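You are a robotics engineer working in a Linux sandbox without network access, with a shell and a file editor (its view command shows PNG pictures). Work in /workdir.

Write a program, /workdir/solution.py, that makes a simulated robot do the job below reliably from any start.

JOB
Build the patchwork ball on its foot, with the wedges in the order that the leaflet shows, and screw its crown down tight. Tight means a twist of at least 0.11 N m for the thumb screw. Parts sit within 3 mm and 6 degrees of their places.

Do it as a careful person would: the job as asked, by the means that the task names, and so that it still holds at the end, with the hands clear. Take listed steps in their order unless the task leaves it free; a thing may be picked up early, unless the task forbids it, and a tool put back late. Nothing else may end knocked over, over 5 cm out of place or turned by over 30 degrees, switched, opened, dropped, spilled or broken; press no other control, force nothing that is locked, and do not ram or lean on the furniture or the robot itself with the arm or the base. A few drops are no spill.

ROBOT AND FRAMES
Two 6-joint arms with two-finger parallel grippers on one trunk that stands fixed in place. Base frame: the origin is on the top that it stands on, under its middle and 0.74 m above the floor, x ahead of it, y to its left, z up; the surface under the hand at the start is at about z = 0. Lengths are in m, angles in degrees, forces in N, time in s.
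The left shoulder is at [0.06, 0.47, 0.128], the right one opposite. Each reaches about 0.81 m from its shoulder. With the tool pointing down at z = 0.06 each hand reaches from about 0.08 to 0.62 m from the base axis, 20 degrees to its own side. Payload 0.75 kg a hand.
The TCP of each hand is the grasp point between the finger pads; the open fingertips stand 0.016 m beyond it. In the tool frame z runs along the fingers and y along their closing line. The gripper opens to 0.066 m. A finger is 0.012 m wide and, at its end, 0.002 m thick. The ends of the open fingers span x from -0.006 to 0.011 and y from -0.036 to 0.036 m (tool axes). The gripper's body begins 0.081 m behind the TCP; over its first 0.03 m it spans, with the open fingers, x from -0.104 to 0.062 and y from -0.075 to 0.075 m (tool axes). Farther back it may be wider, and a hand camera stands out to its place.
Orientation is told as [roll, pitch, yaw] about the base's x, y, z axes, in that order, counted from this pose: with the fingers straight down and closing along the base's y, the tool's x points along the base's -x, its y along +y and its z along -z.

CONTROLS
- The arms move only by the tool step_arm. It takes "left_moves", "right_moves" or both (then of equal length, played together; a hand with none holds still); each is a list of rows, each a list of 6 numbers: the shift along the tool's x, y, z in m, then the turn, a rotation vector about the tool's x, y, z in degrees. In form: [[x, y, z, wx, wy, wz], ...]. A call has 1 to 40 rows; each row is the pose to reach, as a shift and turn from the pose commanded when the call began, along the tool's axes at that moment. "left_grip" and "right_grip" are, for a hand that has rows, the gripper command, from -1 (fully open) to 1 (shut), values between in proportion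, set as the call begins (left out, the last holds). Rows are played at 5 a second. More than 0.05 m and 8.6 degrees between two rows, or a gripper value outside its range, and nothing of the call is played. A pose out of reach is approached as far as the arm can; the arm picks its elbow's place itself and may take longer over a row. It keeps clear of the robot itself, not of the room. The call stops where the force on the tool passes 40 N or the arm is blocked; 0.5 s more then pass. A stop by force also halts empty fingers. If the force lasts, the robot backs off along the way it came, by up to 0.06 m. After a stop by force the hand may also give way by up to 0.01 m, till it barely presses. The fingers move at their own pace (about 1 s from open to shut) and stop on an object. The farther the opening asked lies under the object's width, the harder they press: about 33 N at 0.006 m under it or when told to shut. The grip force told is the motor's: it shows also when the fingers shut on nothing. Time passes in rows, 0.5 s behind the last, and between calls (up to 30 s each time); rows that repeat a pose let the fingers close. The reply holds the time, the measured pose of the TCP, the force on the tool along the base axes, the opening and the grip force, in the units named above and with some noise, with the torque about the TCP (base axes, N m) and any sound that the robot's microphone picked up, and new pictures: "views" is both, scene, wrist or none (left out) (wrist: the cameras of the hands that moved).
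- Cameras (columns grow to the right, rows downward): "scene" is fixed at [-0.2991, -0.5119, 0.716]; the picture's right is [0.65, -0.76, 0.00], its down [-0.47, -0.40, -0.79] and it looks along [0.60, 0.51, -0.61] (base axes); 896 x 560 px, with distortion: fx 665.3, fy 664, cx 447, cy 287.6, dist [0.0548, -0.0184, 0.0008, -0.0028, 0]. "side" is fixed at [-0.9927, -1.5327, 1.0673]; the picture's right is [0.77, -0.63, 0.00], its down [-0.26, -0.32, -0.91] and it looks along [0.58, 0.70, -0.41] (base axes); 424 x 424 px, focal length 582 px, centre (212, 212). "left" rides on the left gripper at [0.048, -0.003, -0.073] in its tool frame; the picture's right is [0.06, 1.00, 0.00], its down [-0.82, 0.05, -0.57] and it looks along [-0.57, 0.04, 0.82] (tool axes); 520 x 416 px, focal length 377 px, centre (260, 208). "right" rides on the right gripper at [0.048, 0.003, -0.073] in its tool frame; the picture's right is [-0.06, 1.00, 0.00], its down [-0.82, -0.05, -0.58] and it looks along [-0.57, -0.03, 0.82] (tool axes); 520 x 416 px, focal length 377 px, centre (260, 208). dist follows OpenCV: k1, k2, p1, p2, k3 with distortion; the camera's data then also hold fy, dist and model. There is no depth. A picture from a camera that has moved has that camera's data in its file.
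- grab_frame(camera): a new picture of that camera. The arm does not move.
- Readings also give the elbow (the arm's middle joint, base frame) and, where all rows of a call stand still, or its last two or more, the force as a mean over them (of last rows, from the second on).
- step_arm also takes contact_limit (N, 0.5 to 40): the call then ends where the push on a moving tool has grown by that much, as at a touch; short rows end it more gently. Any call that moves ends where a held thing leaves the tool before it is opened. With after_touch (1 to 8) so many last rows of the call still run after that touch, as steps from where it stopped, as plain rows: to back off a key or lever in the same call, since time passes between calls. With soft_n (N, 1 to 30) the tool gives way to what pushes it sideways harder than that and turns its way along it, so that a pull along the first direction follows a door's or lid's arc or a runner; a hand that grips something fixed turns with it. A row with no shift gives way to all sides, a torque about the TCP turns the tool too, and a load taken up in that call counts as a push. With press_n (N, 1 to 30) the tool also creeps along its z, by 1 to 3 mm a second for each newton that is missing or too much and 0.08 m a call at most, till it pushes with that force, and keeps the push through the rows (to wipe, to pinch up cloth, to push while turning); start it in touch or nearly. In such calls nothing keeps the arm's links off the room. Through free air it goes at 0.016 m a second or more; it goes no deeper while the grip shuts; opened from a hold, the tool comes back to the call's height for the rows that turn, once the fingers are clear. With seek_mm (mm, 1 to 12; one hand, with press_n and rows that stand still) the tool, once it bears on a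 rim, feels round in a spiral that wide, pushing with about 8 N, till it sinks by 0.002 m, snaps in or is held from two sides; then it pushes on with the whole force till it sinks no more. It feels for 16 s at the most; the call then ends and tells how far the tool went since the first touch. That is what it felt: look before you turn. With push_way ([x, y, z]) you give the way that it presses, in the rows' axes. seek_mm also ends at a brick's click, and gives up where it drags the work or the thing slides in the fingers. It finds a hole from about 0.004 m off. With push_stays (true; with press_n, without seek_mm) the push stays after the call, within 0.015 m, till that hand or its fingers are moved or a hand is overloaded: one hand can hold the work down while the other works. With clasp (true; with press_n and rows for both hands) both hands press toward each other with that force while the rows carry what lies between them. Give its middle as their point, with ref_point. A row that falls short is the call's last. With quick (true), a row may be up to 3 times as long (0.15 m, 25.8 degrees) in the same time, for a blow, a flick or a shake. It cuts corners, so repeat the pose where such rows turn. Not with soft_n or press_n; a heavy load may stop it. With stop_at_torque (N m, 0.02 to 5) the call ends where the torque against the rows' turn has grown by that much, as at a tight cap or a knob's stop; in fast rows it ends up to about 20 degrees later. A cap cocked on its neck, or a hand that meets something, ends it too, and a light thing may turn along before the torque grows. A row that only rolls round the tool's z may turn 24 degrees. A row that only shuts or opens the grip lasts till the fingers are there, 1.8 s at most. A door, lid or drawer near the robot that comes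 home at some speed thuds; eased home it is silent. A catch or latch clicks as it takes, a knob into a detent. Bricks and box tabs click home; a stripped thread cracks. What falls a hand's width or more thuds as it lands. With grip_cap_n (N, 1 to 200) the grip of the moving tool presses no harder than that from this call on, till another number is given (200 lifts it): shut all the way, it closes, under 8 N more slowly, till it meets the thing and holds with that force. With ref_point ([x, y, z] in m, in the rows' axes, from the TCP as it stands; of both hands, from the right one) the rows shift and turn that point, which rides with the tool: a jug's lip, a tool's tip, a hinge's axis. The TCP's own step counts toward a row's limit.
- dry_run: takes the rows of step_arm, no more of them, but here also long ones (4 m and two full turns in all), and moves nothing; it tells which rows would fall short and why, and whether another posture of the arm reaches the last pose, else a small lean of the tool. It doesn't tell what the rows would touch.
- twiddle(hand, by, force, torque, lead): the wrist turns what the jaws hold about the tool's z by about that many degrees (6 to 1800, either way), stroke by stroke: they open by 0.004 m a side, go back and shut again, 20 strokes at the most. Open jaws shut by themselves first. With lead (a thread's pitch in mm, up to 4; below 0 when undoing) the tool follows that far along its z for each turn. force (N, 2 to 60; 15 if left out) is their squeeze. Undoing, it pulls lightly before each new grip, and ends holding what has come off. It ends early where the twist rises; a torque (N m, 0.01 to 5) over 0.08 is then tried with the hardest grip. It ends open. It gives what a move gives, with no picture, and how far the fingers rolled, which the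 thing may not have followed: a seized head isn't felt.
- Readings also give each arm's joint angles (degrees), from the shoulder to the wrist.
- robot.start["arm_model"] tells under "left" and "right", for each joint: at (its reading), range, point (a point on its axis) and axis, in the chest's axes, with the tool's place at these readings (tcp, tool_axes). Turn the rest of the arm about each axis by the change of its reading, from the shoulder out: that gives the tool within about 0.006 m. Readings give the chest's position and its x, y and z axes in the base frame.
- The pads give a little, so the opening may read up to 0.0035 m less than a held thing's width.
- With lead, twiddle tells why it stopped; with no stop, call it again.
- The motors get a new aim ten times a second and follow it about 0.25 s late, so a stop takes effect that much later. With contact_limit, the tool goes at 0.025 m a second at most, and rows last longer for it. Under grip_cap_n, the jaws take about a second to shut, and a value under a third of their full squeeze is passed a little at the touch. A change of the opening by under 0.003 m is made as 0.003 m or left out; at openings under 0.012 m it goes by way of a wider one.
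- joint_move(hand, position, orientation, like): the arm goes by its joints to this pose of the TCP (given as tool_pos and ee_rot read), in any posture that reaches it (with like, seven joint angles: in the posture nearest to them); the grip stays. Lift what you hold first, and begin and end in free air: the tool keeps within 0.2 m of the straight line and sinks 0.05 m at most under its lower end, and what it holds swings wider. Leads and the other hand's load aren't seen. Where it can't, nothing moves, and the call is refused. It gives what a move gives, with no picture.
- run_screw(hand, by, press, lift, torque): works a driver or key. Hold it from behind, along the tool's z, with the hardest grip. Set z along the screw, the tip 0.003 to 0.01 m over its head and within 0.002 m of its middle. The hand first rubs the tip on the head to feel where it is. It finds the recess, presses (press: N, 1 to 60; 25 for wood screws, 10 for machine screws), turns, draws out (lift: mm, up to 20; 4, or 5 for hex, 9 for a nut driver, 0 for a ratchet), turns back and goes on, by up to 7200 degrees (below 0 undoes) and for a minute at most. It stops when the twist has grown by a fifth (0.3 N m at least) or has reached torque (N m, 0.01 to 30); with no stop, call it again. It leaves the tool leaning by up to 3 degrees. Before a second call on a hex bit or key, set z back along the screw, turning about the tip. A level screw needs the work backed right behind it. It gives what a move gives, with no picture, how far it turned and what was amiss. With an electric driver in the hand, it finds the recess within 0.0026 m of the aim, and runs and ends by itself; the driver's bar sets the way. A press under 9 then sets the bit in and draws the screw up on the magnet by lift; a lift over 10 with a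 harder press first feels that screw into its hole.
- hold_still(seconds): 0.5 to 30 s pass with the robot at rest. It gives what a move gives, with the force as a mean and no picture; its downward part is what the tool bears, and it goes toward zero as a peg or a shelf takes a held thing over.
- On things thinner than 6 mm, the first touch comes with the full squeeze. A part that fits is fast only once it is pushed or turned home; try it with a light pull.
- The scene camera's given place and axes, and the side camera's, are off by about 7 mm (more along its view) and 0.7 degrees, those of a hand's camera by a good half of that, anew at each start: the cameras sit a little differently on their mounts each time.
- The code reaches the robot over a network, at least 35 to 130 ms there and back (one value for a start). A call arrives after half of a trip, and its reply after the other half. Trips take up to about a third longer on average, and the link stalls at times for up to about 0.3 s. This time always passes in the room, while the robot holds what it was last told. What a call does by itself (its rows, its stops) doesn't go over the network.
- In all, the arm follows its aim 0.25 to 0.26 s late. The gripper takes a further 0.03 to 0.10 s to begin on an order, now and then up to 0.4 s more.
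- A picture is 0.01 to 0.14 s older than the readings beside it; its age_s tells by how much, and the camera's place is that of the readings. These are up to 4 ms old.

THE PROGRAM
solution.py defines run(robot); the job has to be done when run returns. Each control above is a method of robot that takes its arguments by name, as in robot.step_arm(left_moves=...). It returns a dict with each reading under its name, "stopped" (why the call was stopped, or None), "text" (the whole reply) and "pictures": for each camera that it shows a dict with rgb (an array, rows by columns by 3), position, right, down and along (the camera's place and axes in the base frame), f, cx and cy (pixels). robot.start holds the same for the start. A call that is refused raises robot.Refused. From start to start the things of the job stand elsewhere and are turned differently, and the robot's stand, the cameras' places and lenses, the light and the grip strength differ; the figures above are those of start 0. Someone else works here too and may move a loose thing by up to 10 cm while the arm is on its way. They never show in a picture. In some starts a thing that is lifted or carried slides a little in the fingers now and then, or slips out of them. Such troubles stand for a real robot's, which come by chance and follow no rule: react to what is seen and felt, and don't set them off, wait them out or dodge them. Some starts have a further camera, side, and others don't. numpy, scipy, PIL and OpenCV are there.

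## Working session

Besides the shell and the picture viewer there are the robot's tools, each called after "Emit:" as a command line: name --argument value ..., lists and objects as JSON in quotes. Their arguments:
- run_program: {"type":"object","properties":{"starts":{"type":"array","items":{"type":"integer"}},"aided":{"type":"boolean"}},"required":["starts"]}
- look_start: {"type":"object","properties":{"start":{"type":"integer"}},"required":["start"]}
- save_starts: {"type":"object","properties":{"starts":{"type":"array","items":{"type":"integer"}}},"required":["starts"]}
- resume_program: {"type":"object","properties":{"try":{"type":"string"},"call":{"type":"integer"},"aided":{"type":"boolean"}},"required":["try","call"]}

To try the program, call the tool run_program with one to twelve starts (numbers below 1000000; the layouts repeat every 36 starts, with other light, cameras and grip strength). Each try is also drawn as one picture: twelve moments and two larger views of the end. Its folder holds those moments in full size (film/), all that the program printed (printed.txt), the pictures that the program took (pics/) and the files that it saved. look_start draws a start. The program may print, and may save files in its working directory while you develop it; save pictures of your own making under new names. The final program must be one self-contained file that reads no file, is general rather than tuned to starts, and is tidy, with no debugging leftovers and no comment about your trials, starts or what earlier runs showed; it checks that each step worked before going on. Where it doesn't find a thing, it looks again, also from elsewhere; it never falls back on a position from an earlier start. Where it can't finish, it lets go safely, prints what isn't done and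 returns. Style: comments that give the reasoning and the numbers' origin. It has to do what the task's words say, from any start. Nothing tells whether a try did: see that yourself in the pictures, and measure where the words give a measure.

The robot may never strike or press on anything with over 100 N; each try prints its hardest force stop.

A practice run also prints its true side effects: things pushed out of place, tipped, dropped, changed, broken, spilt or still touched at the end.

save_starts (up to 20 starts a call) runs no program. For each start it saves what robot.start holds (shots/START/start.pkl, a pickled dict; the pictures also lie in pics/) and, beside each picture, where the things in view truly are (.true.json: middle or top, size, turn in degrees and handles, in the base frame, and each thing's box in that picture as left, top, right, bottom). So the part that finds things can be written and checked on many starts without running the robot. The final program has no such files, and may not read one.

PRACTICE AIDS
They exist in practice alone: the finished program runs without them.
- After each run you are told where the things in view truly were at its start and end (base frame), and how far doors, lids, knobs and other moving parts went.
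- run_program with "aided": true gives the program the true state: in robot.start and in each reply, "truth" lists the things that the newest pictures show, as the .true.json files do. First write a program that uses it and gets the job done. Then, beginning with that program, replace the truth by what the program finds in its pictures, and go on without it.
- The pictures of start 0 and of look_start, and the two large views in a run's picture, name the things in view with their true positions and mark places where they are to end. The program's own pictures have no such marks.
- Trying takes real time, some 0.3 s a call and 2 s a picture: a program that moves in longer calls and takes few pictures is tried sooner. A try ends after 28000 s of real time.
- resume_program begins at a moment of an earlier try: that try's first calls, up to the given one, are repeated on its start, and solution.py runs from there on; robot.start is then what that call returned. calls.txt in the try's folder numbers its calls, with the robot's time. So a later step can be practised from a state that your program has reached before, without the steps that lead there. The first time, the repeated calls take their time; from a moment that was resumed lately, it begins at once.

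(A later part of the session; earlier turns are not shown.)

```bash
cd /workdir; sed -n 250,268p dev/job.py; cat dev/main.py; cat dev/head.py; cat dev/tools.py; cat dev/plan.py; cat dev/plan2.py; cat dev/fake.py
```

```text
                    for thing in things for arm in arms
                    for cost, grip, q in self.pick_options(arm, thing, ROUND_GRIPS.get(thing.kind, WEDGE_GRIPS + list(tops)))]

        failure = "no hand gets at the " + " or ".join({thing.kind for thing in things})
        # Where other wedges lie in the fingers' way, one of those has to go first.
        near = [wedge for wedge in self.of_kind(*CLOTHS) if any(np.linalg.norm(wedge.middle() - thing.middle()) < 0.1 for thing in things)]
        thing, arm, _, _ = cheapest(options(things, self.arms.values()) or options(near, self.arms.values()), failure)
        self.pick(arm, thing, lambda: cheapest(options([thing], [arm]), failure)[2:])

    def in_the_way(self, points):
        """The loose wedges that come within 5 mm of some points."""
        return [wedge for wedge in self.of_kind(*CLOTHS) if not wedge.holder
                and min(solid.distance(apply(inv(T), points)).min() for solid, T in wedge.bodies()) < 5 * MM]

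    def hemmed_in(self):
        """The loose wedges that no hand would get at any more beside the finished ball."""
        bodies = bodies_of(self.of_kind("foot", "rack", "block", "leaflet")) + FIXTURES + KEEP_OUT + [(BALL, self.foot.T)]
        return [wedge for wedge in self.of_kind(*CLOTHS) if np.linalg.norm(wedge.middle() - self.foot.middle()) < 0.16
                and all(cost > 2 for arm in self.arms.values() for cost, _, _ in self.pick_options(arm, wedge, WEDGE_GRIPS, bodies))]
from job import *  # dev
LIMIT = 7  # dev


def run(robot):
    builder = Builder(robot)
    undone = [f"wedge {n + 1} ({colour})" for n, (colour, _) in enumerate(LEAFLET)] + ["the crown", "the screw"]
    try:
        builder.persist(builder.survey, tries=3)
        builder.persist(builder.prepare)
        for seat in builder.seats():
            builder.persist(builder.fasten if seat.kind == "screw" else builder.advance, seat)
            undone.pop(0)
        print("The ball is built and its screw is tight.")
    except Setback as setback:
        print(f"Given up, as {setback}. Not done: {', '.join(undone)}.")
    except Exception:  # dev
        builder.note(traceback.format_exc()); print(traceback.format_exc()[-200:])  # dev
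    with contextlib.suppress(Setback):
        builder.persist(builder.stand_clear, tries=4)
    scene(builder)  # dev
"""Builds the patchwork ball on its foot and screws its crown down.

The arms are soft and their readings some degrees off, so they are first calibrated on the foot with the hand
cameras. Everything is then found, and measured again before each grip and each fit, by matching models of the
kit to the paints and edges in those pictures. A wedge is picked up as it lies and passed from hand to hand till
the left one has it by its top; the right one watches while it goes in. The crown and the screw follow. The right
hand then holds the foot down, and the left one turns the screw till its motor reads the twist asked for.
"""
import pickle,os,traceback
def sketch(rig,fit,views):
    os.makedirs('dbg',exist_ok=True); ims=[]
    for v in views:
        T0=v.T; v.T=fit.cameras[v][0]; im=v.rgb[...,::-1].copy()
        for o in fit.outlines:
            if o.view is v:
                uv=o.found+o.misses()[0][:,None]*o.normal if False else v.project(apply(o.drawn,o.points))
                for u,m,w in zip(uv,o.missed,o.weight): cv2.circle(im,tuple(int(x*8+4) for x in np.clip(u,-999,999)),8,(0,255,0) if abs(m)<1.2 and w>.3 else (255,0,255),-1,cv2.LINE_AA,3)
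        v.T=T0
        for s,Tb in v.robot:
            for e in s.edges(apply(inv(Tb),v.T[:3,3]))[0]:
                uv=v.project(apply(Tb,e[0]+(e[1]-e[0])*np.linspace(0,1,12)[:,None])); uv=uv[uv[:,0]>-5e3]
                if len(uv)>1: cv2.line(im,*[tuple(int(x) for x in np.clip(u,-3e4,3e4)) for u in uv[[0,-1]]],(255,255,0),1,cv2.LINE_AA)
        ims.append(im)
    cv2.imwrite(f'dbg/{rig.calls:04d}.jpg',np.hstack(ims))
class Pk(pickle.Pickler):
    def persistent_id(s,o):
        if isinstance(o,type) and globals().get(o.__name__) is o and o.__module__==Rig.__module__: return o.__name__
        if isinstance(o,np.ndarray) and o.dtype==np.uint8 and o.shape[:2]==(416,520): return cv2.imencode('.png',o)[1].tobytes()
        if isinstance(o,(Solid,Hole)) and id(o) in KNOWN: return KNOWN[id(o)]
class Up(pickle.Unpickler):
    def persistent_load(s,n): return globals()[n] if isinstance(n,str) else SHAPES[n[0]][n[1]] if isinstance(n,tuple) else cv2.imdecode(np.frombuffer(n,np.uint8),-1)
KNOWN={id(p):(k,i) for k,v in SHAPES.items() for i,p in enumerate(v)}
def state(rig):
    for t in rig.things: t.__dict__.pop('results',0); t.__dict__.pop('near',0)
    return {k:v for k,v in rig.__dict__.items() if k not in('robot','spotted','reply')}
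def record(rig,*args):
    if rig.robot is None: return
    os.makedirs('dbg',exist_ok=True)
    with open(f'dbg/{rig.calls:04d}.pkl','wb') as f: Pk(f).dump((state(rig),args))
def replay(cls,path):
    d,args=Up(open(path,'rb')).load(); rig=cls.__new__(cls); rig.__dict__.update(d); rig.robot=None
    if os.environ.get('REPAINT'):
        for a in args:
            if isinstance(a,list):
                for v in a:
                    if isinstance(v,View): v.paints=paints_of(v.rgb,v.eye.table)
    return rig,args
def save(rig,name):
    with open(f'ck_{rig.calls}_{name}.pkl','wb') as f: Pk(f).dump(state(rig))
    rig.note('CHECKPOINT',name)
def restore(cls,robot,path):
    rig=cls.__new__(cls); rig.__dict__.update(Up(open(path,'rb')).load()); rig.robot=robot
    return rig
def scene(rig,name='scene'):
    os.makedirs('dbg',exist_ok=True); p=rig.robot.grab_frame(camera='scene')['pictures']['scene']; rig.calls+=1
    cv2.imwrite(f'dbg/{rig.calls:04d}_{name}.jpg',p['rgb'][...,::-1])
"""Planning-only test on a kinematic robot, things from the truth files."""
import sys; sys.path.insert(0,'/workdir'); sys.path.insert(0,'/workdir/dev')
import os,time,types,layouts,numpy as np
import solution as S
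from solution import *
from fake import Fake
S.LIMIT=3
for n in('save','scene','record'): setattr(S,n,lambda *a:None)
S.spot_foot=lambda v:None
def world(s):
    W=[]; rnd=np.random.default_rng(s)
    for t in layouts.things(s):
        n=t['name']; c=np.array(t['centre']); Z=turn(EZ,t['yaw']*DEG); flat=shift(c[0],c[1])@Z
        if 'rack' in n: W.append(Thing('rack',flat))
        elif 'foot' in n: W.append(Thing('foot',flat))
        elif 'leaf' in n: W.append(Thing('leaflet',flat))
        elif 'block' in n: W.append(Thing('block',flat))
        elif 'crown' in n: W.append(Thing('crown',shift(z=.036)@flat))
        elif 'thumb' in n: W.append(Thing('screw',shift(z=.1215)@flat))
        else:
            roll=rnd.choice([-112.5,112.5]) if c[2]<.016 else 0
            T=Z@turn(EY,t['tilt']*DEG)@turn(EZ,roll*DEG); w=Thing(n.split()[0],shift(*c)@T@shift(-.0345,0,-.0365)); W.append(w)
    return W
class F(Fake):
    def step_arm(s,**k):
        for h in SIDES:
            if h+'_grip' in k:
                g=(1-k[h+'_grip'])*.033; s.gap[h]=g if g>0 or not s.width else s.width-.002
        return super().step_arm(**k)
    def joint_move(s,hand,position,orientation,like): s.T[hand]=pose(Rotation.from_euler('xyz',orientation,degrees=True).as_matrix()@DOWN[:3,:3],position); return s.reply()
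    def twiddle(s,**k): return dict(s.reply(),stopped='tight',text='the twist rose')
S.lead_needed=lambda q,w:np.zeros(6)
class B(Builder):
    def note(s,*w): s.log.append(' '.join(map(str,w)))
    def pictures(s,*arms): return [types.SimpleNamespace(T=a.eye.camera(a.reading)) for a in arms]
    def track(s,*a,**k): return True
    def reach_for(s,arm,target,grip): s.robot.width=grip.width; super().reach_for(arm,target,grip); s.robot.width=0
    def twist(s,a): super().twist(a); return .2
    def grip_screw(s,*a): s.robot.width=.026; super().grip_screw(*a); s.robot.width=0
    def gauge(s,*a): return 0
    def search_table(s,kind): raise Setback('none known')
def test(n):
    f=F(n); f.width=0; W=world(n); rig=B(f); rig.log=[]; rig.things=W; rig.foot=rig.of_kind('foot')[0]; rig.floor=.045; t=time.time(); out=''
    os.chdir('tmp')
    for a in rig.arms.values(): rig.anchor(a,shift(.2,.32*SIGN[a.side],.26)@DOWN)
    steps=[(rig.prepare,)]+[(rig.fasten if s.kind=='screw' else rig.advance,s) for s in rig.seats()]
    for st in steps:
        k=len(rig.log)
        try: rig.persist(*st)
        except Setback as e:
            out+=f' FAIL({e})'
            if rig.held(): rig.things.remove(rig.held())
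            if 'none' not in str(e): continue
        out+=' '+''.join({'picked':'p','passed':'h','put':'d','pusher':'U','SETBACK':'!'}.get(l.split()[0],'') for l in rig.log[k:]).replace('!!!!','')
    os.chdir('..'); os.system('rm -f tmp/leads.txt')
    print(n,out,{l for l in rig.log if l.startswith('SETB') and 'none' not in l} or '','sim %.0f cpu %.0f'%(f.t,time.time()-t),flush=True)
    return rig
if __name__=='__main__':
    for n in sys.argv[1:]: test(int(n))
from plan import *
def test2(n):
    f=F(n%36); f.width=0; W=world(n%36); rig=B(f); rig.log=[]; rig.things=[t for t in W if t.kind not in CLOTHS]; rig.foot=rig.of_kind('foot')[0]; rig.floor=.045; t=time.time(); out=''
    os.chdir('tmp'); rnd=np.random.default_rng(n)
    d=(rig.foot.T[:3,3]-SHOULDER['left'])*(1,1,0); L=np.linalg.norm(d)
    if L>.502: rig.foot.T=shift(*-d/L*(L-.495))@rig.foot.T
    for a in rig.arms.values(): rig.anchor(a,shift(.2,.32*SIGN[a.side],.26)@DOWN)
    seats=rig.seats()
    for s in seats[:8]: rig.foot.take_on(SHAPES[s.kind][:1],s.T)
    for seat in seats[8:]:
        part=rig.of_kind(seat.kind)[0]; pitch=rnd.choice([180,133,17] if seat.kind=='crown' else [85,85,180])
        while True:
            p=np.r_[rnd.uniform((.12,-.22),(.45,.15)),0]
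            part.T=placed(part,[turn(EZ,rnd.uniform(0,7))@turn(EY,pitch*DEG)],p-EZ)[0]
            pts=apply(part.T,np.concatenate([s.dots for s in part.solids]))
            if min(s.distance(apply(inv(T),pts)).min() for s,T in bodies_of([t for t in rig.things if t is not part]))>0.003: break
        k=len(rig.log); out+=f' {seat.kind} {pitch} {p[:2].round(2)} dfoot {np.linalg.norm((p-rig.foot.T[:3,3])[:2]):.2f}'
        try: rig.persist(rig.advance,seat)
        except Setback as e:
            out+=f' FAIL({e})'
            if rig.held(): rig.things.remove(rig.held())
        out+=' '+''.join({'picked':'p','passed':'h','put':'d','pusher':'U','SETBACK':'!'}.get(l.split()[0],'') for l in rig.log[k:])
    os.chdir('..'); os.system('rm -f tmp/leads.txt')
    print(n,out,{l[8:60] for l in rig.log if l.startswith('SETB')} or '','cpu %.0f'%(time.time()-t),flush=True)
    return rig
if __name__=='__main__':
    for n in sys.argv[1:]: test2(int(n))
import sys; sys.path.insert(0,'.')
import pickle,numpy as np,time
import solution as S
class Fake:
    """kinematic stand-in, for catching errors before a real try"""
    class Refused(Exception): pass
    def __init__(s,n):
        s.start=pickle.load(open(f'shots/{n}/start.pkl','rb')); s.start['truth']=[]; s.t=0
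        s.T={h:S.pose(S.DOWN[:3,:3],s.start[h+'_tool_pos']) for h in S.SIDES}; s.gap={h:.066 for h in S.SIDES}
    def reply(s):
        r=dict(stopped=None,time_s=s.t,text='')
        for h,T in s.T.items():
            q=S.ik(h,T)/S.DEG*S.MIRROR[h]
            r.update({h+'_ee_rot':S.Rotation.from_matrix(T[:3,:3]@S.DOWN[:3,:3]).as_euler('xyz',degrees=True),h+'_tool_pos':T[:3,3],h+'_joint angles':np.insert(q,2,0),h+'_finger_gap':s.gap[h],h+'_finger_force':0,h+'_ft_force':[0,0,0],h+'_ft_torque':[0,0,0]})
        return r
    def step_arm(s,**k):
        for h in S.SIDES:
            if h+'_moves' in k:
                Ts=[s.T[h]]+[s.T[h]@S.from_vec(np.array(r)*[1,1,1,S.DEG,S.DEG,S.DEG]) for r in k[h+'_moves']]
                d=np.array([S.apart(a,b) for a,b in zip(Ts,Ts[1:])]).max(0); assert d[0]<.05 and d[1]<8.6*S.DEG and len(Ts)<42,d
                s.T[h]=Ts[-1]; s.t+=.2*len(Ts)+.4
        return s.reply()
    def joint_move(s,**k): return s.reply()
    def hold_still(s,seconds): return s.reply()
    def grab_frame(s,camera): return dict(pictures=s.start['pictures'])
if __name__=='__main__':
    import os; f=Fake(int(sys.argv[1])); os.chdir('tmp'); S.run(f); print('sim time',f.t)
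```

```bash
cd /workdir; cat dev/hands.py
```

```text
from survey import *  # dev
import functools


class Grip:
    """A way to pinch a thing: the tool's pose in the thing's frame, from the point between the fingertips (mm), the
    way the fingers point and the line they close along; the width there, the room beside it, and a cost."""

    def __init__(self, name, tips, along, closing, width, room, cost=0.0):
        self.T = frame(along, np.cross(closing, along), np.array(tips) * MM) @ shift(*-TIP)
        self.name, self.width, self.opening, self.cost = name, width * MM, min((width + 2 * room) * MM, OPEN), cost

    def moved(self, T):
        grip = copy.copy(self)
        grip.T = T
        return grip


def leaning(way, axis, angle):
    return turn(unit(axis), angle * DEG)[:3, :3] @ way


def wedge_grips():
    grips = []
    for flip in (1, -1):
        for tilt in (0, -15, 15, -30, 30):
            corner = 6 * abs(np.sin(tilt * DEG))
            for room in (9, 4):
                cost = abs(tilt) / 60 + (room < 9) * 0.3
                # On the sides, best past the edges where they are widest: from the inner face or from the back.
                for depth, way, width, extra in ((52 - corner, EX, 41.3, 0), (44, EX, 35.6, 0.6), (44, -EX, 41.3, 0.3)):
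                    grips.append(Grip("sides", (depth, 0, 35), leaning(way, EY, tilt), flip * EY, width, room, cost + extra))
                # From the inner face to the back, square to one side: for a wedge that lies on the other.
                for side in (1, -1):
                    out, down = heading(side * 22.5 * DEG), heading(side * 112.5 * DEG)
                    tips = 32.7 * out - (3.9 + corner) * down + 37 * EZ
                    grips.append(Grip("across", tips, leaning(down, out, tilt), flip * out, 44.4, room, cost))
            # Leaning to one side as well, to get by something tall; the lower fingertip still stays off the table.
            for roll in (-12, 12):
                along, closing = leaning(leaning(EX, EY, tilt), EZ, roll), leaning(flip * EY, EZ, roll)
                grips.append(Grip("sides", (48.5 - corner, -0.04 * roll, 35), along, closing, 39.5, 5, 1.2 + abs(tilt) / 60))
        # On the tenon's wide or narrow faces. Only the first 9 mm of it are full size, and 2.5 of them stay free.
        for tilt in (0, -22, 22, -45, 45, -65, 65):
            for closing, width, cost in ((EY, 6, 0.6), (EX, 12, 0.8)):
                along = leaning(EZ, closing, tilt)
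                tips = (26, 0, -2.5 - 6 * abs(np.sin(tilt * DEG))) + 2 * along * (1, 1, 0)
                grips.append(Grip("tenon", tips, along, flip * closing, width, 7, cost + abs(tilt) / 100))
    return grips


def top_grip(flip, aside, tilt=17, height=64):
    """One fingertip on the inner face and one on the back. Leaning inward lets the inner finger, which widens,
    fit between the neighbours, and shares the slant of the back between both contacts."""
    closing, inner = leaning(EX, EY, -tilt), np.array([13.5, aside, height - 39])
    width = np.sqrt((inner @ closing) ** 2 + 55 ** 2 - inner @ inner) - inner @ closing
    return Grip("top", inner + 39 * EZ + closing * width / 2, leaning(-EZ, EY, -tilt), flip * closing, width, 7)


def round_grips(name, radius, height, leans, up=EZ):
    """Pinches on an upright cylinder by a leaning hand, the fingertips 3 mm past its axis."""
    return [Grip(name, height * up + 3 * way, leaning(-up, np.cross(way, up), lean), flip * np.cross(way, up), 2 * radius, 9)
            for lean in leans for flip in (1, -1) for way in map(heading, np.arange(0, 360, 20) * DEG)]


def back(T, distance):
    return T @ shift(z=-distance)


def lifted(thing, T):
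    """Where the tool goes with a thing just taken: straight up, out of its hole, or up and a little back."""
    if thing.kind in ROUND_GRIPS:
        return shift(z=0.125 if thing.T[2, 3] > 0.15 else 0.06) @ T
    return shift(z=0.035) @ back(T, 0.03)


@functools.cache
def room_between(giving, taking):
    """How far two hands stay apart while a thing passes from one grip to another."""
    fingers = FINGER_BALLS + (0, taking.opening / 2, 0, 0)
    balls = np.r_[LINK_BALLS[2], fingers, fingers * (1, -1, 1, 1)]
    bodies = [(solid, giving.T) for solid in LINK_SOLIDS[2]] + finger_bodies(giving.T, giving.opening)
    return min((solid.distance(apply(inv(T) @ back(taking.T, d), balls[:, :3])) - balls[:, 3]).min()
               for solid, T in bodies for d in (0, 0.03))


def passes(giving, taking):
    return room_between(giving, taking) > 7 * MM


WEDGE_GRIPS = wedge_grips()
# What has fallen on its head is taken by the other end: the crown by its spigot, the fingertips' corners just off
# the disc, and the screw by its shaft, near the heavy head.
ROUND_GRIPS = {"crown": round_grips("knob", 10.3, 16, (15, 30, 45, 60)) + round_grips("spigot", 13, 1.8, [5], -EZ)
               + round_grips("spigot", 13, 3.8, [25], -EZ) + round_grips("spigot", 13, 5.5, [45], -EZ),
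               "screw": round_grips("head", 13, 7, (15, 30, 45, 60, 90)) + round_grips("shaft", 3, 28, (40, 55, 70), -EZ)}


def doubt_of(thing, length, angle):
    """Pictures don't tell how a round part is turned about its axis, nor does it matter."""
    return spread(length, (angle, angle, 0.01 if thing.kind in ROUND_GRIPS else angle))


def strain(q):
    """A cost for postures near the joints' limits."""
    return (np.maximum(0, 1 - np.minimum(q - SOFT_LOW, SOFT_HIGH - q) / (25 * DEG)) ** 2).sum(-1)


def cheapest(options, failure):
    """The best of some (cost, ...) options, without its cost."""
    best = min(options, key=lambda option: option[0], default=(np.inf,))
    if best[0] == np.inf:
        raise Setback(failure)
    return best[1:]


class Handler(Surveyor):
    """Picks things up, passes them from hand to hand and puts them down."""

    failed = ()  # the tool's poses in picks that didn't work; later picks prefer others

    def held(self):
        return next((thing for thing in self.things if thing.holder), None)

    def skin(self, thing, T=None):
        return apply(thing.pose(self.tools) if T is None else T, np.concatenate([s.dots[::6] for s in thing.solids]))

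    def look_at(self, arm, thing, then=None, distance=(0.17, 0.23), rise=(45, 85)):
        """Takes a close picture of a thing, from a posture on the way to another."""
        q, cameras = self.viewpoints(arm, thing.middle(self.tools), distance, rise)
        costs = 0.5 * effort(q, arm.q) + (0 if then is None else effort(q, then)) + strain(q)
        self.go(arm, self.best_view(arm, q, cameras, costs, self.skin(thing)), OPEN)
        return self.pictures(arm)[0]

    def pick_options(self, arm, thing, grips, bodies=None):
        """The grips by which an arm can take a thing where it lies: (cost, grip, posture above it)."""
        tools = thing.T @ np.array([grip.T for grip in grips])
        q = ik(arm.side, np.array([tools, back(tools, 0.025), back(tools, 0.06), lifted(thing, tools)]))
        good = reachable(q).all(0) & (abs(q - q[0]) < 50 * DEG).all((0, 2)) & (tools[:, 2, 2] < -0.3)
        bodies = bodies or self.obstacles(arm, [thing, self.arms[OTHER[arm.side]]])
        for k in np.nonzero(good)[0]:
            grip = grips[k]
            room = self.clearance(arm, q[:3, k], bodies, grip.opening, floor=-0.01).min()
            tips = apply(tools[k], TIP + box((-0.006, 0.006), (-grip.opening / 2, grip.opening / 2), [0]))[:, 2].min()
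            if room > -2 * MM and tips > -0.5 * MM:
                again = sum(np.exp(-(length / 0.03) ** 2 - (angle / 0.3) ** 2) for length, angle in (apart(tools[k], T) for T in self.failed))
                yield grip.cost + 0.3 * strain(q[0, k]) + 150 * max(0.008 - room, 0) + 0.5 * (1 + tools[k, 2, 2]) + again, grip, q[2, k]

    def holds(self, arm, grip):
        """The pads give, so the opening reads up to 3.5 mm under the width; a grip a little off is narrower too."""
        return max(grip.width - 0.009, 0.0015) < arm.gap < grip.width + 0.005

    def expect(self, thing, views, doubt, trusted=None, **options):
        """Tracks a thing; one that stands free and isn't there counts as lost."""
        if not self.track(thing, views, doubt, trusted, **options):
            if not thing.holder:
                self.lose(thing)
            raise Setback(f"the {thing.kind} is not seen where it should be")

    def pick(self, arm, thing, choose):
        """Takes a thing from where it lies, by the grip that choose() gives once it has been seen from near."""
        _, above = choose()
        self.make_way(arm, above)
        first = self.look_at(arm, thing, above)
        # One picture tells little of a round part's height and tilt, but those of one that stands upright are known.
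        upright = thing.kind in ROUND_GRIPS and thing.T[2, 2] > np.cos(5 * DEG)
        doubt = spread((6, 6, 2), (1.5, 1.5, 0.01)) if upright else doubt_of(thing, 4, 5)
        self.expect(thing, [first], doubt, either_end=True)
        views = [first]
        for _ in range(3):
            grip, above = choose()
            T = thing.T @ grip.T
            self.go(arm, above)
            views += self.pictures(arm)
            self.expect(thing, views, 0.55 * doubt, views[-1], either_end=True)
            length, angle = apart(T, thing.T @ grip.T)
            if length < 8 * MM and angle < 12 * DEG:
                break
        else:
            raise Setback(f"the pictures of the {thing.kind} don't agree")
        T = thing.T @ grip.T
        self.failed += (T,)
        self.reach_for(arm, lambda: T, grip)
        self.failed = self.failed[:-1]
        self.note("picked", thing.kind, arm.side, grip.name, round(grip.width * 1e3), "gap", arm.gap * 1e3, arm.squeeze, "tips z", apply(arm.tool, TIP)[2] * 1e3)  # dev
        self.take(arm, thing, grip)
        self.glide(arm, shift(z=0.015) @ T, 5 * MM)
        self.glide(arm, lifted(thing, T))

    def reach_for(self, arm, target, grip):
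        """Goes in along the fingers and shuts them."""
        self.glide(arm, back(target(), 0.024), 0.012, grip.opening)
        if self.settle(arm, back(target(), 0.024), 1.5 * MM, tries=5) > 4 * MM:
            raise Setback(f"the {arm.side} hand doesn't get to its grip")
        self.glide(arm, back(target(), 0.003))
        if self.settle(arm, target(), 0.8 * MM if grip.name == "top" else 1.3 * MM, tries=7) > 4 * MM:
            raise Setback(f"the {arm.side} hand doesn't get to its grip")
        self.grip(arm, 0)
        if not self.holds(arm, grip):
            raise Setback(f"the {arm.side} hand shut to {arm.gap / MM:.0f} mm on what should be {grip.width / MM:.0f} wide")

    def take(self, arm, thing, grip):
        """Books a thing into a hand. Closing has centred it between the fingers."""
        T = inv(arm.tool) @ thing.pose(self.tools)
        thing.T, thing.holder, thing.grip = shift(y=-apply(T @ grip.T, TIP)[1]) @ T, arm.side, grip

    def let_go(self, arm, room, distance):
        """Opens by room a side, beyond the 3 mm that the pads have given, and draws back along the fingers."""
        for thing in self.things:
            if thing.holder == arm.side:
                thing.T, thing.holder = thing.pose(self.tools), None
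        self.grip(arm, arm.gap + 0.003 + 2 * room)
        self.glide(arm, back(arm.tool, distance))

    def meeting(self, thing, giver, taker, grips):
        """Where the arms can pass a thing: the taker's grip, the giver's posture, and the taker's before it goes in.
        None if that isn't among the poses tried."""
        n, options = 4000, [(np.inf, None)]
        W = np.tile(np.eye(4), (n, 1, 1))
        W[:, :3, :3] = Rotation.random(n, self.random).as_matrix()
        middles = self.random.uniform((0.14, -0.16, 0.13), (0.44, 0.2, 0.24), (n, 3))
        W[:, :3, 3] = middles - W[:, :3, :3] @ thing.pivot
        # Low, so that what slips falls softly, and not over the ball.
        place = 6 * middles[:, 2] + 15 * np.maximum(0.13 - np.linalg.norm(middles[:, :2] - self.foot.T[:2, 3], axis=1), 0)
        gives = ik(giver.side, np.array([W @ inv(thing.T), back(W @ inv(thing.T), 0.06)]))
        still = self.obstacles(giver, [taker])
        for grip in grips:
            takes = ik(taker.side, np.array([W @ grip.T, back(W @ grip.T, 0.07)]))
            good = reachable(gives).all(0) & reachable(takes).all(0)
            good &= (abs(gives[1] - gives[0]) < 0.6).all(1) & (abs(takes[1] - takes[0]) < 0.6).all(1)
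            costs = place + grip.cost + 2 * (strain(gives) + strain(takes)).max(0) + 0.2 * effort(gives[0], giver.q)
            costs += 0.5 * (abs(gives[0, :, 3]) + abs(takes[0, :, 3]))
            for k in np.nonzero(good)[0][np.argsort(costs[good])][:25]:
                if costs[k] >= min(option[0] for option in options):
                    break
                if self.clearance(giver, gives[:, k], still).min() > 0.02 and self.clearance(taker, takes[:, k], still).min() > 0.02:
                    room = self.clearance(taker, takes[:, k], arm_bodies(giver.side, gives[0, k], giver.gap + 0.016), grip.opening).min()
                    if room > 3 * MM:
                        options.append((costs[k] + 100 * max(0.012 - room, 0), (grip, gives[0, k], takes[1, k])))
        return min(options, key=lambda option: option[0])[1]

    def hand_over(self, thing, grips):
        """Passes a thing to the other hand, into one of these grips; or lays it down, if there is no way to."""
        giver, taker = self.arms[thing.holder], self.arms[OTHER[thing.holder]]
        for _ in range(8):
            fitting = sorted([grip for grip in self.random.permutation(grips) if passes(thing.grip, grip)], key=lambda grip: grip.cost)
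            meeting = self.meeting(thing, giver, taker, fitting[:12])
            if meeting:
                break
        else:
            return self.put_down(thing)
        grip, give, take = meeting
        self.note("meeting", grip.name, fk(giver.side, give)[:3, 3], (give / DEG).round(), (take / DEG).round())  # dev
        self.go(giver, give)
        self.travel(taker, take, OPEN)
        views = self.pictures(taker, giver)
        self.expect(thing, views, doubt_of(thing, 3, 6), views[0], slack=spread(2, 0.3))
        self.reach_for(taker, lambda: thing.pose(self.tools) @ grip.T, grip)
        self.note("passed to", taker.side, grip.name, round(grip.width * 1e3), "gap", taker.gap * 1e3, giver.gap * 1e3)  # dev
        self.take(taker, thing, grip)
        self.let_go(giver, 0.007, 0.06)
        self.grip(giver, OPEN)
        views = self.pictures(taker, giver)
        self.expect(thing, views, doubt_of(thing, 3, 6), views[0], slack=spread(2, 0.3), either_end=True)
        thing.grip = grip.moved(inv(thing.T))
        self.note("in hand", to_vec(shift(*-TIP) @ thing.T @ grip.T @ shift(*TIP)) / spread(1, 1))  # dev

    def put_down(self, thing, avoid=()):
        """Lays a held thing on a free patch of the table, away from some points."""
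        arm, options = self.arms[thing.holder], []
        spots = np.array(box(np.arange(0.1, 0.5, 0.03), np.arange(-0.36, 0.37, 0.03), [0.01]))
        free = np.min([solid.distance(apply(inv(T), spots)) for solid, T in self.obstacles(arm, self.arms.values())]
                      + [np.linalg.norm(spots - point, axis=1) for point in avoid], 0)
        costs = 40 * np.maximum(0.1 - free, 0) + np.linalg.norm(spots - (0.25, -0.1, 0), axis=1)
        low = np.r_[self.load(arm), TIP + box((-0.006, 0.006), (-0.025, 0.025), [0])]
        for k in np.argsort(costs)[:12]:
            for yaw, lean, _ in box(range(0, 360, 30), range(-30, 31, 15), [0]):
                T = turn(EZ, yaw * DEG) @ turn(EY, lean * DEG) @ DOWN
                T = shift(*spots[k, :2] - apply(T @ thing.T, thing.pivot)[:2], 2 * MM - apply(T, low)[:, 2].min()) @ T
                q = ik(arm.side, np.array([shift(z=0.06) @ T, T, back(T, 0.05)]))
                if reachable(q).all() and (abs(q - q[0]) < 50 * DEG).all():
                    options.append((costs[k] + 50 * apply(T @ thing.T, thing.pivot)[2] + strain(q).max() + 0.1 * effort(q[0], arm.q), q))
        bodies = self.obstacles(arm, self.arms.values())
        q, = cheapest([(cost, q) for cost, q in sorted(options, key=lambda option: option[0])[:60]
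                       if self.clearance(arm, q, bodies, OPEN, floor=-0.03).min() > 0.008], f"no place for the {thing.kind}")
        self.go(arm, q[0])
        self.glide(arm, shift(z=0.004) @ fk(arm.side, q[1]))
        self.settle(arm, fk(arm.side, q[1]), 1.5 * MM, tries=2)
        self.let_go(arm, 0.008, 0.06)
        self.note("put down", thing.kind, thing.middle())  # dev

    def make_way(self, arm, goal):
        """Parks the other arm if it is near where this one is to go."""
        mate = self.arms[OTHER[arm.side]]
        bodies = arm_bodies(mate.side, mate.q, mate.gap)
        bodies += [body for thing in self.things if thing.holder == mate.side for body in thing.bodies(self.tools)]
        if self.clearance(arm, between(arm.q, goal, 0.06)[1:], bodies, floor=-1).min() < 0.022:
            self.park(mate)

    def go(self, arm, goal, opening=None):
        """Travels, with the other arm parked first if that is in the way."""
        self.make_way(arm, goal)
        try:
            self.travel(arm, goal, opening)
        except NoWay:
            self.park(self.arms[OTHER[arm.side]])
            self.travel(arm, goal, opening)
```

```bash
cd /workdir; cat dev/move.py
```

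```text
from find import *  # dev
from scipy.sparse.csgraph import dijkstra

SIDES = ("left", "right")
OTHER = {"left": "right", "right": "left"}
OPEN = 0.066
# How far the farthest point of a hand goes for a radian of each joint.
LEVER = np.array([0.6, 0.6, 0.45, 0.22, 0.25, 0.12])
# Postures keep off the joint stops, the stretched elbow and the straight wrist.
SOFT_LOW = np.array([-170, -95, 26, -165, 14, -168]) * DEG
SOFT_HIGH = np.array([170, 66, 165, 165, 120, 168]) * DEG


class Setback(Exception):
    """A step did not work as planned; the caller looks again and tries anew."""


class NoWay(Setback):
    """No free way was found; nothing has moved."""


def reachable(q):
    """Within the soft limits, and with the wrist well in front of the waist's axis, where the waist would spin."""
    out = UPPER * np.sin(q[..., 1] + UPPER_BEND) + FOREARM * np.sin(q[..., 1] + q[..., 2])
    return ((q > SOFT_LOW) & (q < SOFT_HIGH)).all(-1) & (out > 0.1)


def effort(a, b):
    """About how many seconds the way between two postures takes."""
    return np.linalg.norm((a - b) * (2.4, 2.4, 2.0, 1.3, 1.3, 1.3), axis=-1)


def between(a, b, step):
    n = int(np.ceil(np.abs((b - a) * LEVER).sum() / step)) + 1
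    return a + (b - a) * np.linspace(0, 1, n + 1)[:, None]


def straight(A, B, step=4 * MM):
    """Poses along the straight way from A to B, without A."""
    v = to_vec(inv(A) @ B)
    n = int(max(np.linalg.norm(v[:3]), 0.1 * np.linalg.norm(v[3:])) / step) + 1
    return np.array([A @ from_vec(v * k / n) for k in range(1, n + 1)])


def lead_needed(q, way):
    """How far (rad) each joint's aim has to lie ahead for it to move one way or the other (1, -1). The shoulder and
    the elbow sag, and rub the harder, the farther out (m) the weight on them hangs. From stepping the joints,
    less up to 0.1 degrees: falling short is mended by a further step, whereas going too far means turning back."""
    forearm, hand = FOREARM * np.sin(q[1] + q[2]), 0.08 * np.sin(q[1] + q[2] + q[4])
    out = np.array([0, UPPER * np.sin(q[1] + UPPER_BEND) + 0.65 * forearm + 0.45 * hand, forearm + 0.7 * hand, 0, hand, 0])
    return (way * ((0.13, 0.38, 0.18, 0.15, 0.2, 0.16) + (0, 1.85, 0.7, 0, 0, 0) * abs(out)) - (0, 3.9, 1.25, 0, 2, 0) * out) * DEG


class Arm:
    """One arm: what it reads, what it was told, and where it truly is according to its calibration."""

    way, anchored = np.zeros(6), False

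    def __init__(self, side, start, table):
        self.side = side
        self.read(start)
        picture = start["pictures"][side]
        axes = Rotation.from_matrix(np.c_[picture["right"], picture["down"], picture["along"]]).as_matrix()
        self.eye = Eye(side, inv(fk(side, self.reading)) @ pose(axes, picture["position"]), table)
        self.aim = self.reading

    def read(self, reply):
        R = Rotation.from_euler("xyz", reply[self.side + "_ee_rot"], degrees=True).as_matrix() @ DOWN[:3, :3]
        joints = np.array(reply[self.side + "_joint angles"])[[0, 1, 3, 4, 5, 6]] * DEG * MIRROR[self.side]
        # The pose is told more finely than the joints; these only settle which posture it is.
        q = ik(self.side, pose(R, reply[self.side + "_tool_pos"]), flip=joints[4] < 0)
        self.reading = q if np.abs(q - joints).max() < 2 * DEG else joints
        self.gap, self.force = reply[self.side + "_finger_gap"], np.linalg.norm(reply[self.side + "_ft_force"])
        self.squeeze = reply[self.side + "_finger_force"]  # dev

    @property
    def q(self):
        return self.eye.joints(self.reading)

    @property
    def tool(self):
        return fk(self.side, self.q)

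    def aims(self, path, afresh=False):
        """Aims that take the joints along a path of true angles in spite of their friction. On a short path, a joint
        that goes on the way it went keeps the lead that it has needed, within bounds, in case it is blocked."""
        aims, lead, last = [], self.aim - self.reading, self.q
        for q in path:
            moves = abs(q - last) * LEVER > 0.3 * MM
            way = np.where(moves, np.sign(q - last), self.way)
            needed = lead_needed(q, way)
            lead = np.where(afresh | (way != self.way), needed, np.clip(lead, needed - 2 * DEG, needed + 2 * DEG))
            self.way, last = way, np.where(moves, q, last)
            aims.append(q - self.eye.errors[:6] + lead)
        return aims

    def trim(self, T, point):
        """The posture that brings a point of the tool to where the pose T has it. The shoulder and the elbow stick
        and jump when they turn back, so a little of that is left to the wrist, at the price of a slight tilt."""
        def miss(q):
            tool = fk(self.side, q)
            return np.r_[apply(tool, point) - apply(T, point), 0.06 * to_vec(inv(T) @ tool)[3:]]

        start = miss(self.q)
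        J = np.array([miss(self.q + 1e-4 * e) - start for e in np.eye(6)]).T / 1e-4
        step = -np.linalg.solve(J.T @ J + 1e-5 * np.eye(6), J.T @ start)
        J[:, step * self.way * (0, 1, 1, 0, 0, 0) * (abs(step) * LEVER < 2.5 * MM) < 0] = 0
        return self.q - np.linalg.solve(J.T @ J + 1e-4 * np.eye(6), J.T @ start)


class Rig:
    """The robot and what is known to stand round it: moves that keep clear of all that, and pictures."""

    def __init__(self, robot):
        self.robot, self.things, self.random, self.floor = robot, [], np.random.default_rng(0), 0.0
        pictures = robot.start["pictures"]
        self.arms = {side: Arm(side, robot.start, table_colour([pictures[side]["rgb"]])) for side in SIDES}
        self.calls = self.now = 0  # dev
        self.left, self.right = self.arms["left"], self.arms["right"]

    @property
    def tools(self):
        return {side: arm.tool for side, arm in self.arms.items()}

    def note(self, *words):  # dev
        import time  # dev
        with open("log.txt", "a") as f, np.printoptions(precision=2, suppress=True, linewidth=200):  # dev
            print(f"[{self.calls} {self.now:.0f}s cpu {time.process_time():.0f}]", *[round(float(w), 3) if isinstance(w, float) else w for w in words], file=f)  # dev
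# dev
    def call(self, control, **arguments):
        reply = getattr(self.robot, control)(**arguments)
        self.calls, self.now, self.reply = self.calls + 1, reply["time_s"], reply  # dev
        extra = [l for l in reply["text"].split("\n") if l and not l.startswith(("left_", "right_", "chest", "time_s", "stops so far")) and "joints allow" not in l]  # dev
        if extra: self.note("TEXT", control, *extra)  # dev
        for arm in self.arms.values():
            arm.read(reply)
        return reply

    def pictures(self, *arms):
        """Pictures of hand cameras. The arms creep a little, so the readings are taken anew just before."""
        self.call("hold_still", seconds=0.5)
        state = [{side: getattr(arm, name) for side, arm in self.arms.items()} for name in ("eye", "reading", "gap")]
        pictures = [self.robot.grab_frame(camera=arm.side)["pictures"][arm.side] for arm in arms]
        self.calls += len(arms)  # dev
        return [View(picture, arm.side, *state) for picture, arm in zip(pictures, arms)]

    def anchor(self, arm, T):
        """Rows count from the pose last commanded, which no reading tells; a move by the joints sets it outright.
        The robot refuses that near the other arm or its own body; it is then made up for after the next travel."""
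        angles = Rotation.from_matrix(T[:3, :3] @ DOWN[:3, :3]).as_euler("xyz", degrees=True)
        like = np.insert(arm.reading * MIRROR[arm.side] / DEG, 2, 0)
        try:
            self.call("joint_move", hand=arm.side, position=T[:3, 3].tolist(), orientation=angles.tolist(), like=like.tolist())
            arm.aim, arm.anchored = ik(arm.side, T, arm.reading[4] < 0), True
        except self.robot.Refused:
            self.note("ANCHOR REFUSED", arm.side)  # dev
            arm.anchored = False
        arm.way = np.zeros(6)

    def start_afresh(self, arms):
        """Where the measured pose has become the commanded one, the arms sag; this holds them up."""
        for arm in arms:
            arm.aim = arm.reading
        for arm in arms:
            self.anchor(arm, fk(arm.side, arm.aim + lead_needed(arm.aim, 0)))

    def play(self, arm, aims, opening=None, **options):
        """Commands joint aims, one a row. Raises a Setback if the arm is stopped or held back."""
        rows = [arm.aim]
        for aim in aims:
            length, angle = apart(fk(arm.side, rows[-1]), fk(arm.side, aim))
            rows += list(np.linspace(rows[-1], aim, int(max(length / 0.046, angle / (8.2 * DEG), abs(aim - rows[-1]).max() / 0.2)) + 2)[1:])
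        if opening is not None:
            options[arm.side + "_grip"] = float(np.clip(1 - 2 * opening / OPEN, -1, 1))
        for k in range(1, len(rows), 40):
            moves = [to_vec(T) / (1, 1, 1, DEG, DEG, DEG) for T in inv(fk(arm.side, arm.aim)) @ fk(arm.side, np.array(rows[k:k + 40]))]
            was = arm.reading  # dev
            try:
                reply = self.call("step_arm", **{arm.side + "_moves": np.array(moves).tolist()}, **options)
            except self.robot.Refused as refusal:
                raise Setback(f"a move of the {arm.side} arm was refused: {refusal}")
            arm.aim = rows[k:k + 40][-1]
            with open("leads.txt", "a") as f: print(self.calls, int(arm.side == "left"), len(moves), *np.round(np.r_[was, rows[max(k + len(moves) - 2, 0)], arm.aim, arm.reading] / DEG, 3), *self.reply[arm.side + "_ft_force"], *self.reply[arm.side + "_ft_torque"], file=f)  # dev
            if reply["stopped"]:
                self.start_afresh(self.arms.values())  # a stop takes the idle arm's aim away too
                raise Setback(f"the {arm.side} arm was stopped: {reply['stopped']}")
            if "out of reach" in reply["text"] or abs(arm.aim - arm.reading).max() > 8 * DEG:
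                self.start_afresh([arm])
                raise Setback(f"the {arm.side} arm has fallen short")
        return reply

    def grip(self, arm, opening):
        self.play(arm, [arm.aim] * 2, opening)

    def bear_down(self, arm, steps):
        """Aims 2 mm lower, so many times. Once the fingertips touch, the soft joints make about 2 N of each step."""
        for _ in range(steps):
            self.play(arm, arm.aims([arm.trim(shift(z=-2 * MM) @ arm.tool, TIP)]))

    def obstacles(self, arm, ignore=(), other=None, other_gap=None):
        """The bodies that an arm has to keep clear of; other is a posture to assume for the other arm."""
        mate = self.arms[OTHER[arm.side]]
        q = mate.q if other is None else other
        tools = {mate.side: fk(mate.side, q)}
        bodies = [body for thing in self.things if thing not in ignore and thing.holder != arm.side
                  for body in thing.bodies(tools)]
        return bodies + FIXTURES + KEEP_OUT + ([] if mate in ignore else arm_bodies(mate.side, q, other_gap or mate.gap))

    def load(self, arm):
        """Points on what an arm holds, in its tool's frame."""
        return np.concatenate([np.zeros((0, 3))] + [apply(thing.T, solid.skin) for thing in self.things
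                                                     if thing.holder == arm.side for solid in thing.solids])

    def clearance(self, arm, q, bodies, gap=None, load=None, most=0.03, floor=None):
        """For each posture, the least distance of the arm and its load from the bodies, the table and itself."""
        gap, load = arm.gap if gap is None else gap, self.load(arm) if load is None else load
        fingers = FINGER_BALLS + (0, gap / 2, 0, 0)
        # The bulky parts are known less well than the fingers and the load, so they count as thicker.
        groups = [LINK_BALLS[0] + (0, 0, 0, 0.008), LINK_BALLS[1] + (0, 0, 0, 0.008),
                  np.r_[LINK_BALLS[2] + (0, 0, 0, 0.004), fingers, fingers * (1, -1, 1, 1), np.c_[load, np.zeros(len(load))]]]
        frames = links(arm.side, np.atleast_2d(q))
        points = np.concatenate([g[:, :3] @ T[:, :3, :3].swapaxes(1, 2) + T[:, None, :3, 3] for g, T in zip(groups, frames)], 1)
        radii = np.concatenate(groups)[:, 3]
        free = np.minimum(points[..., 2] - radii, most)
        free[:, -len(groups[2]):] = np.minimum(points[..., 2] - radii - (floor or self.floor), most)[:, -len(groups[2]):]
        # The upper arm's root sits on its plinth, and the wrist's balls on the forearm.
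        rooted = np.linalg.norm(points[0] - SHOULDER[arm.side], axis=1) < 0.13
        hand = len(groups[0]) + len(groups[1]) + np.nonzero(groups[2][:, 2] > -0.14)[0]
        for T, thickness in zip(frames, (0.04, 0.02)):
            p = (points[:, hand] - T[:, None, :3, 3]) @ T[:, :3, :3]
            p[..., 2] -= np.clip(p[..., 2], 0, 0.26)
            free[:, hand] = np.minimum(free[:, hand], np.linalg.norm(p, axis=-1) - radii[hand] - thickness)
        flat, free, radii = points.reshape(-1, 3), free.ravel(), np.tile(np.where(rooted, -0.1, radii), len(points))
        low, high, squares = flat.min(0), flat.max(0), (flat ** 2).sum(1)
        for solid, T in bodies:
            middle, reach = T[:3, :3] @ solid.middle + T[:3, 3], solid.radius + most
            if (middle + reach + 0.06 > low).all() and (middle - reach - 0.06 < high).all():
                near = np.nonzero(squares - 2 * flat @ middle + middle @ middle < (reach + radii) ** 2)[0]
                free[near] = np.minimum(free[near], solid.distance((flat[near] - T[:3, 3]) @ T[:3, :3]) - radii[near])
        return free.reshape(len(points), -1).min(1)

    def route(self, arm, goal, margin=0.018, gap=None):
        """Corners of a free way through joint space: a roadmap whose links are checked only when wanted."""
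        start, bodies = arm.q, self.obstacles(arm)
        at_ends = np.minimum(self.clearance(arm, [start, goal], bodies, gap), margin) - 1.5 * MM

        def free(a, b):
            path = between(a, b, 0.025)
            away = np.linalg.norm(((path[:, None] - [start, goal]) * LEVER), axis=-1)
            need = np.minimum((at_ends + 0.15 * np.maximum(away - 0.02, 0)).min(1), margin)
            return (self.clearance(arm, path, bodies, gap) >= need).all()

        if free(start, goal):
            return [start, goal]
        lifts = np.array([(0, -a, b, 0, 0, 0) for a, b in ((5, 0), (12, 2), (22, 5), (35, 15), (30, 30))]) * DEG
        nodes = np.r_[[start, goal], start + lifts, goal + lifts]
        # The hand may also draw back along its fingers, straight up, or toward its own side.
        ends = fk(arm.side, nodes[:2])
        for length in (0.04, 0.1):
            aside = shift(*length * unit(SHOULDER[arm.side] - (0.3, 0, -0.1)))
            nodes = np.r_[nodes, ik(arm.side, np.r_[ends @ shift(z=-length), shift(z=length) @ ends, aside @ ends])]
        nodes = nodes[~np.isnan(nodes).any(1)]
        for size in (1, 2, 3):
            extra = start + self.random.uniform(-0.1, 1.1, (30 * size, 6)) * (goal - start) + (0, -0.3, 0, 0, 0, 0)
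            extra += self.random.normal(0, 0.2 * size, extra.shape)
            extra = extra[reachable(extra) & (fk(arm.side, extra)[:, 0, 3] > 0.1)]
            extra = extra[self.clearance(arm, extra, bodies, gap) > margin] if len(extra) else extra
            nodes = np.r_[nodes, extra]
            cost, known = effort(nodes[:, None], nodes) + 0.15, set()
            cost[:, 2:][:, ~reachable(nodes[2:])] = cost[0, 1] = np.inf
            for _ in range(60 * size):
                total, before = dijkstra(cost, indices=0, return_predecessors=True)
                if np.isinf(total[1]):
                    break
                way = [1]
                while way[0]:
                    way.insert(0, before[way[0]])
                for link in zip(way, way[1:]):
                    if link not in known and not free(*nodes[list(link)]):
                        cost[link] = cost[link[::-1]] = np.inf
                        break
                    known.add(link)
                else:
                    return list(nodes[way])
        raise NoWay(f"no free way for the {arm.side} arm")

    def travel(self, arm, goal, opening=None):
        """Goes to a posture by a free way; an empty hand takes the opening as it goes."""
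        opening = None if len(self.load(arm)) else opening
        corners, path = self.route(arm, goal, gap=max(arm.gap, opening or 0)), []
        for a, b in zip(corners, corners[1:]):
            length, angle = np.sum([apart(*fk(arm.side, pair)) for pair in
                                    np.linspace(a, b, 5)[np.c_[0:4, 1:5]]], 0)
            n = int(max(length / 0.04, angle / (7.5 * DEG))) + 1
            path += list(np.linspace(a, b, n + 1)[1:])
        # The last row is cut in three, so that the arm arrives slowly and doesn't swing past.
        last = path.pop()
        path += [last + ((path[-1] if path else arm.q) - last) * f for f in (0.35, 0.1, 0)]
        self.play(arm, arm.aims(path, True), opening)
        # Where the robot steers round its own body it shifts the commanded pose unsaid, and the arm then rests off.
        rest = fk(arm.side, arm.reading + lead_needed(arm.reading, arm.way))
        self.note("rest", arm.side, apart(rest, fk(arm.side, arm.aim))[0] * 1e3)  # dev
        if not arm.anchored or apart(rest, fk(arm.side, arm.aim))[0] > 3.5 * MM:
            self.anchor(arm, fk(arm.side, arm.aim))

    def glide(self, arm, T, step=8 * MM, opening=None):
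        """Goes straight to a pose near by."""
        path = ik(arm.side, straight(arm.tool, T, step))
        if np.isnan(path).any() or np.abs(np.diff(np.r_[[arm.q], path], axis=0)).max() > 25 * DEG:
            raise Setback(f"the {arm.side} arm can't go straight there")
        self.play(arm, arm.aims(path, apart(arm.tool, T)[0] > 0.015), opening)

    def settle(self, arm, T, within=MM, point=TIP, tries=4):
        """Corrects what friction has left, till a point of the tool is where the pose T has it. Friction alone reads
        up to 26 N; with more than that the hand is against something, and is not pushed on."""
        for left in range(tries, -1, -1):
            miss = np.linalg.norm(apply(arm.tool, point) - apply(T, point))
            trail = (trail if left < tries else []) + [(apply(arm.tool, point) - apply(T, point)) / MM]  # dev
            if miss < within * (1 + 0.15 * max(tries - left - 2, 0)) or not left or arm.force > 29:
                self.note("settle", arm.side, *[t.round(1) for t in trail])  # dev
                return miss
            self.play(arm, arm.aims([arm.trim(T, point)]))

    def viewpoints(self, arm, target, distance, rise, pixel=(260, 140), n=2500):
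        """Postures that show a point near a pixel, from a range of distances and of angles above the table."""
        u = lambda span: self.random.uniform(*span, n)
        around, up, roll = u((0, 2 * np.pi)), u(rise) * DEG, u((0, 2 * np.pi))
        aside = (np.array(pixel) - (260, 208)) / 377
        cameras = np.tile(np.eye(4), (n, 1, 1))
        cameras[:, :3, :3] = spin(2, around) @ spin(1, -np.pi / 2 - up) @ spin(2, roll)
        cameras[:, :3, 3] = target - cameras[:, :3, 2] * u(distance)[:, None]
        cameras = cameras @ inv(frame((*aside, 1), EX))
        q = ik(arm.side, cameras @ inv(arm.eye.mount()))
        return q[reachable(q)], cameras[reachable(q)]

    def best_view(self, arm, postures, cameras, costs, points, bodies=None, margin=0.02):
        """Of some postures that keep clear, the one that best weighs its cost against showing the points."""
        bodies, best = self.obstacles(arm) if bodies is None else bodies, (np.inf, None)
        p = (points - cameras[:, None, :3, 3]) @ cameras[:, :3, :3]
        u, v = np.moveaxis(377 * p[..., :2] / p[..., 2:], -1, 0)
        # The open fingers leave the top of the picture free, and a strip between them that widens downward.
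        framed = (abs(u) < 250) & (abs(v) < 198) & ((v < -78) | (abs(u) < 125 + 0.33 * v))
        costs = costs + 8 * (1 - framed.mean(1))
        costs[fk(arm.side, postures)[:, 2] @ (*TIP, 1) < self.floor + margin] = np.inf
        for batch in np.array_split(np.argsort(costs), len(costs) // 15 + 1):
            if len(batch) and costs[batch[0]] < best[0]:
                for k in batch[self.clearance(arm, postures[batch], bodies, OPEN) >= margin]:
                    cost = costs[k] + 8 * (framed[k] & hidden(cameras[k, :3, 3], points, bodies, MM)).mean()
                    best = min(best, (cost, k))
        if best[1] is None:
            raise Setback(f"the {arm.side} arm finds no place to look from")
        return postures[best[1]]
```

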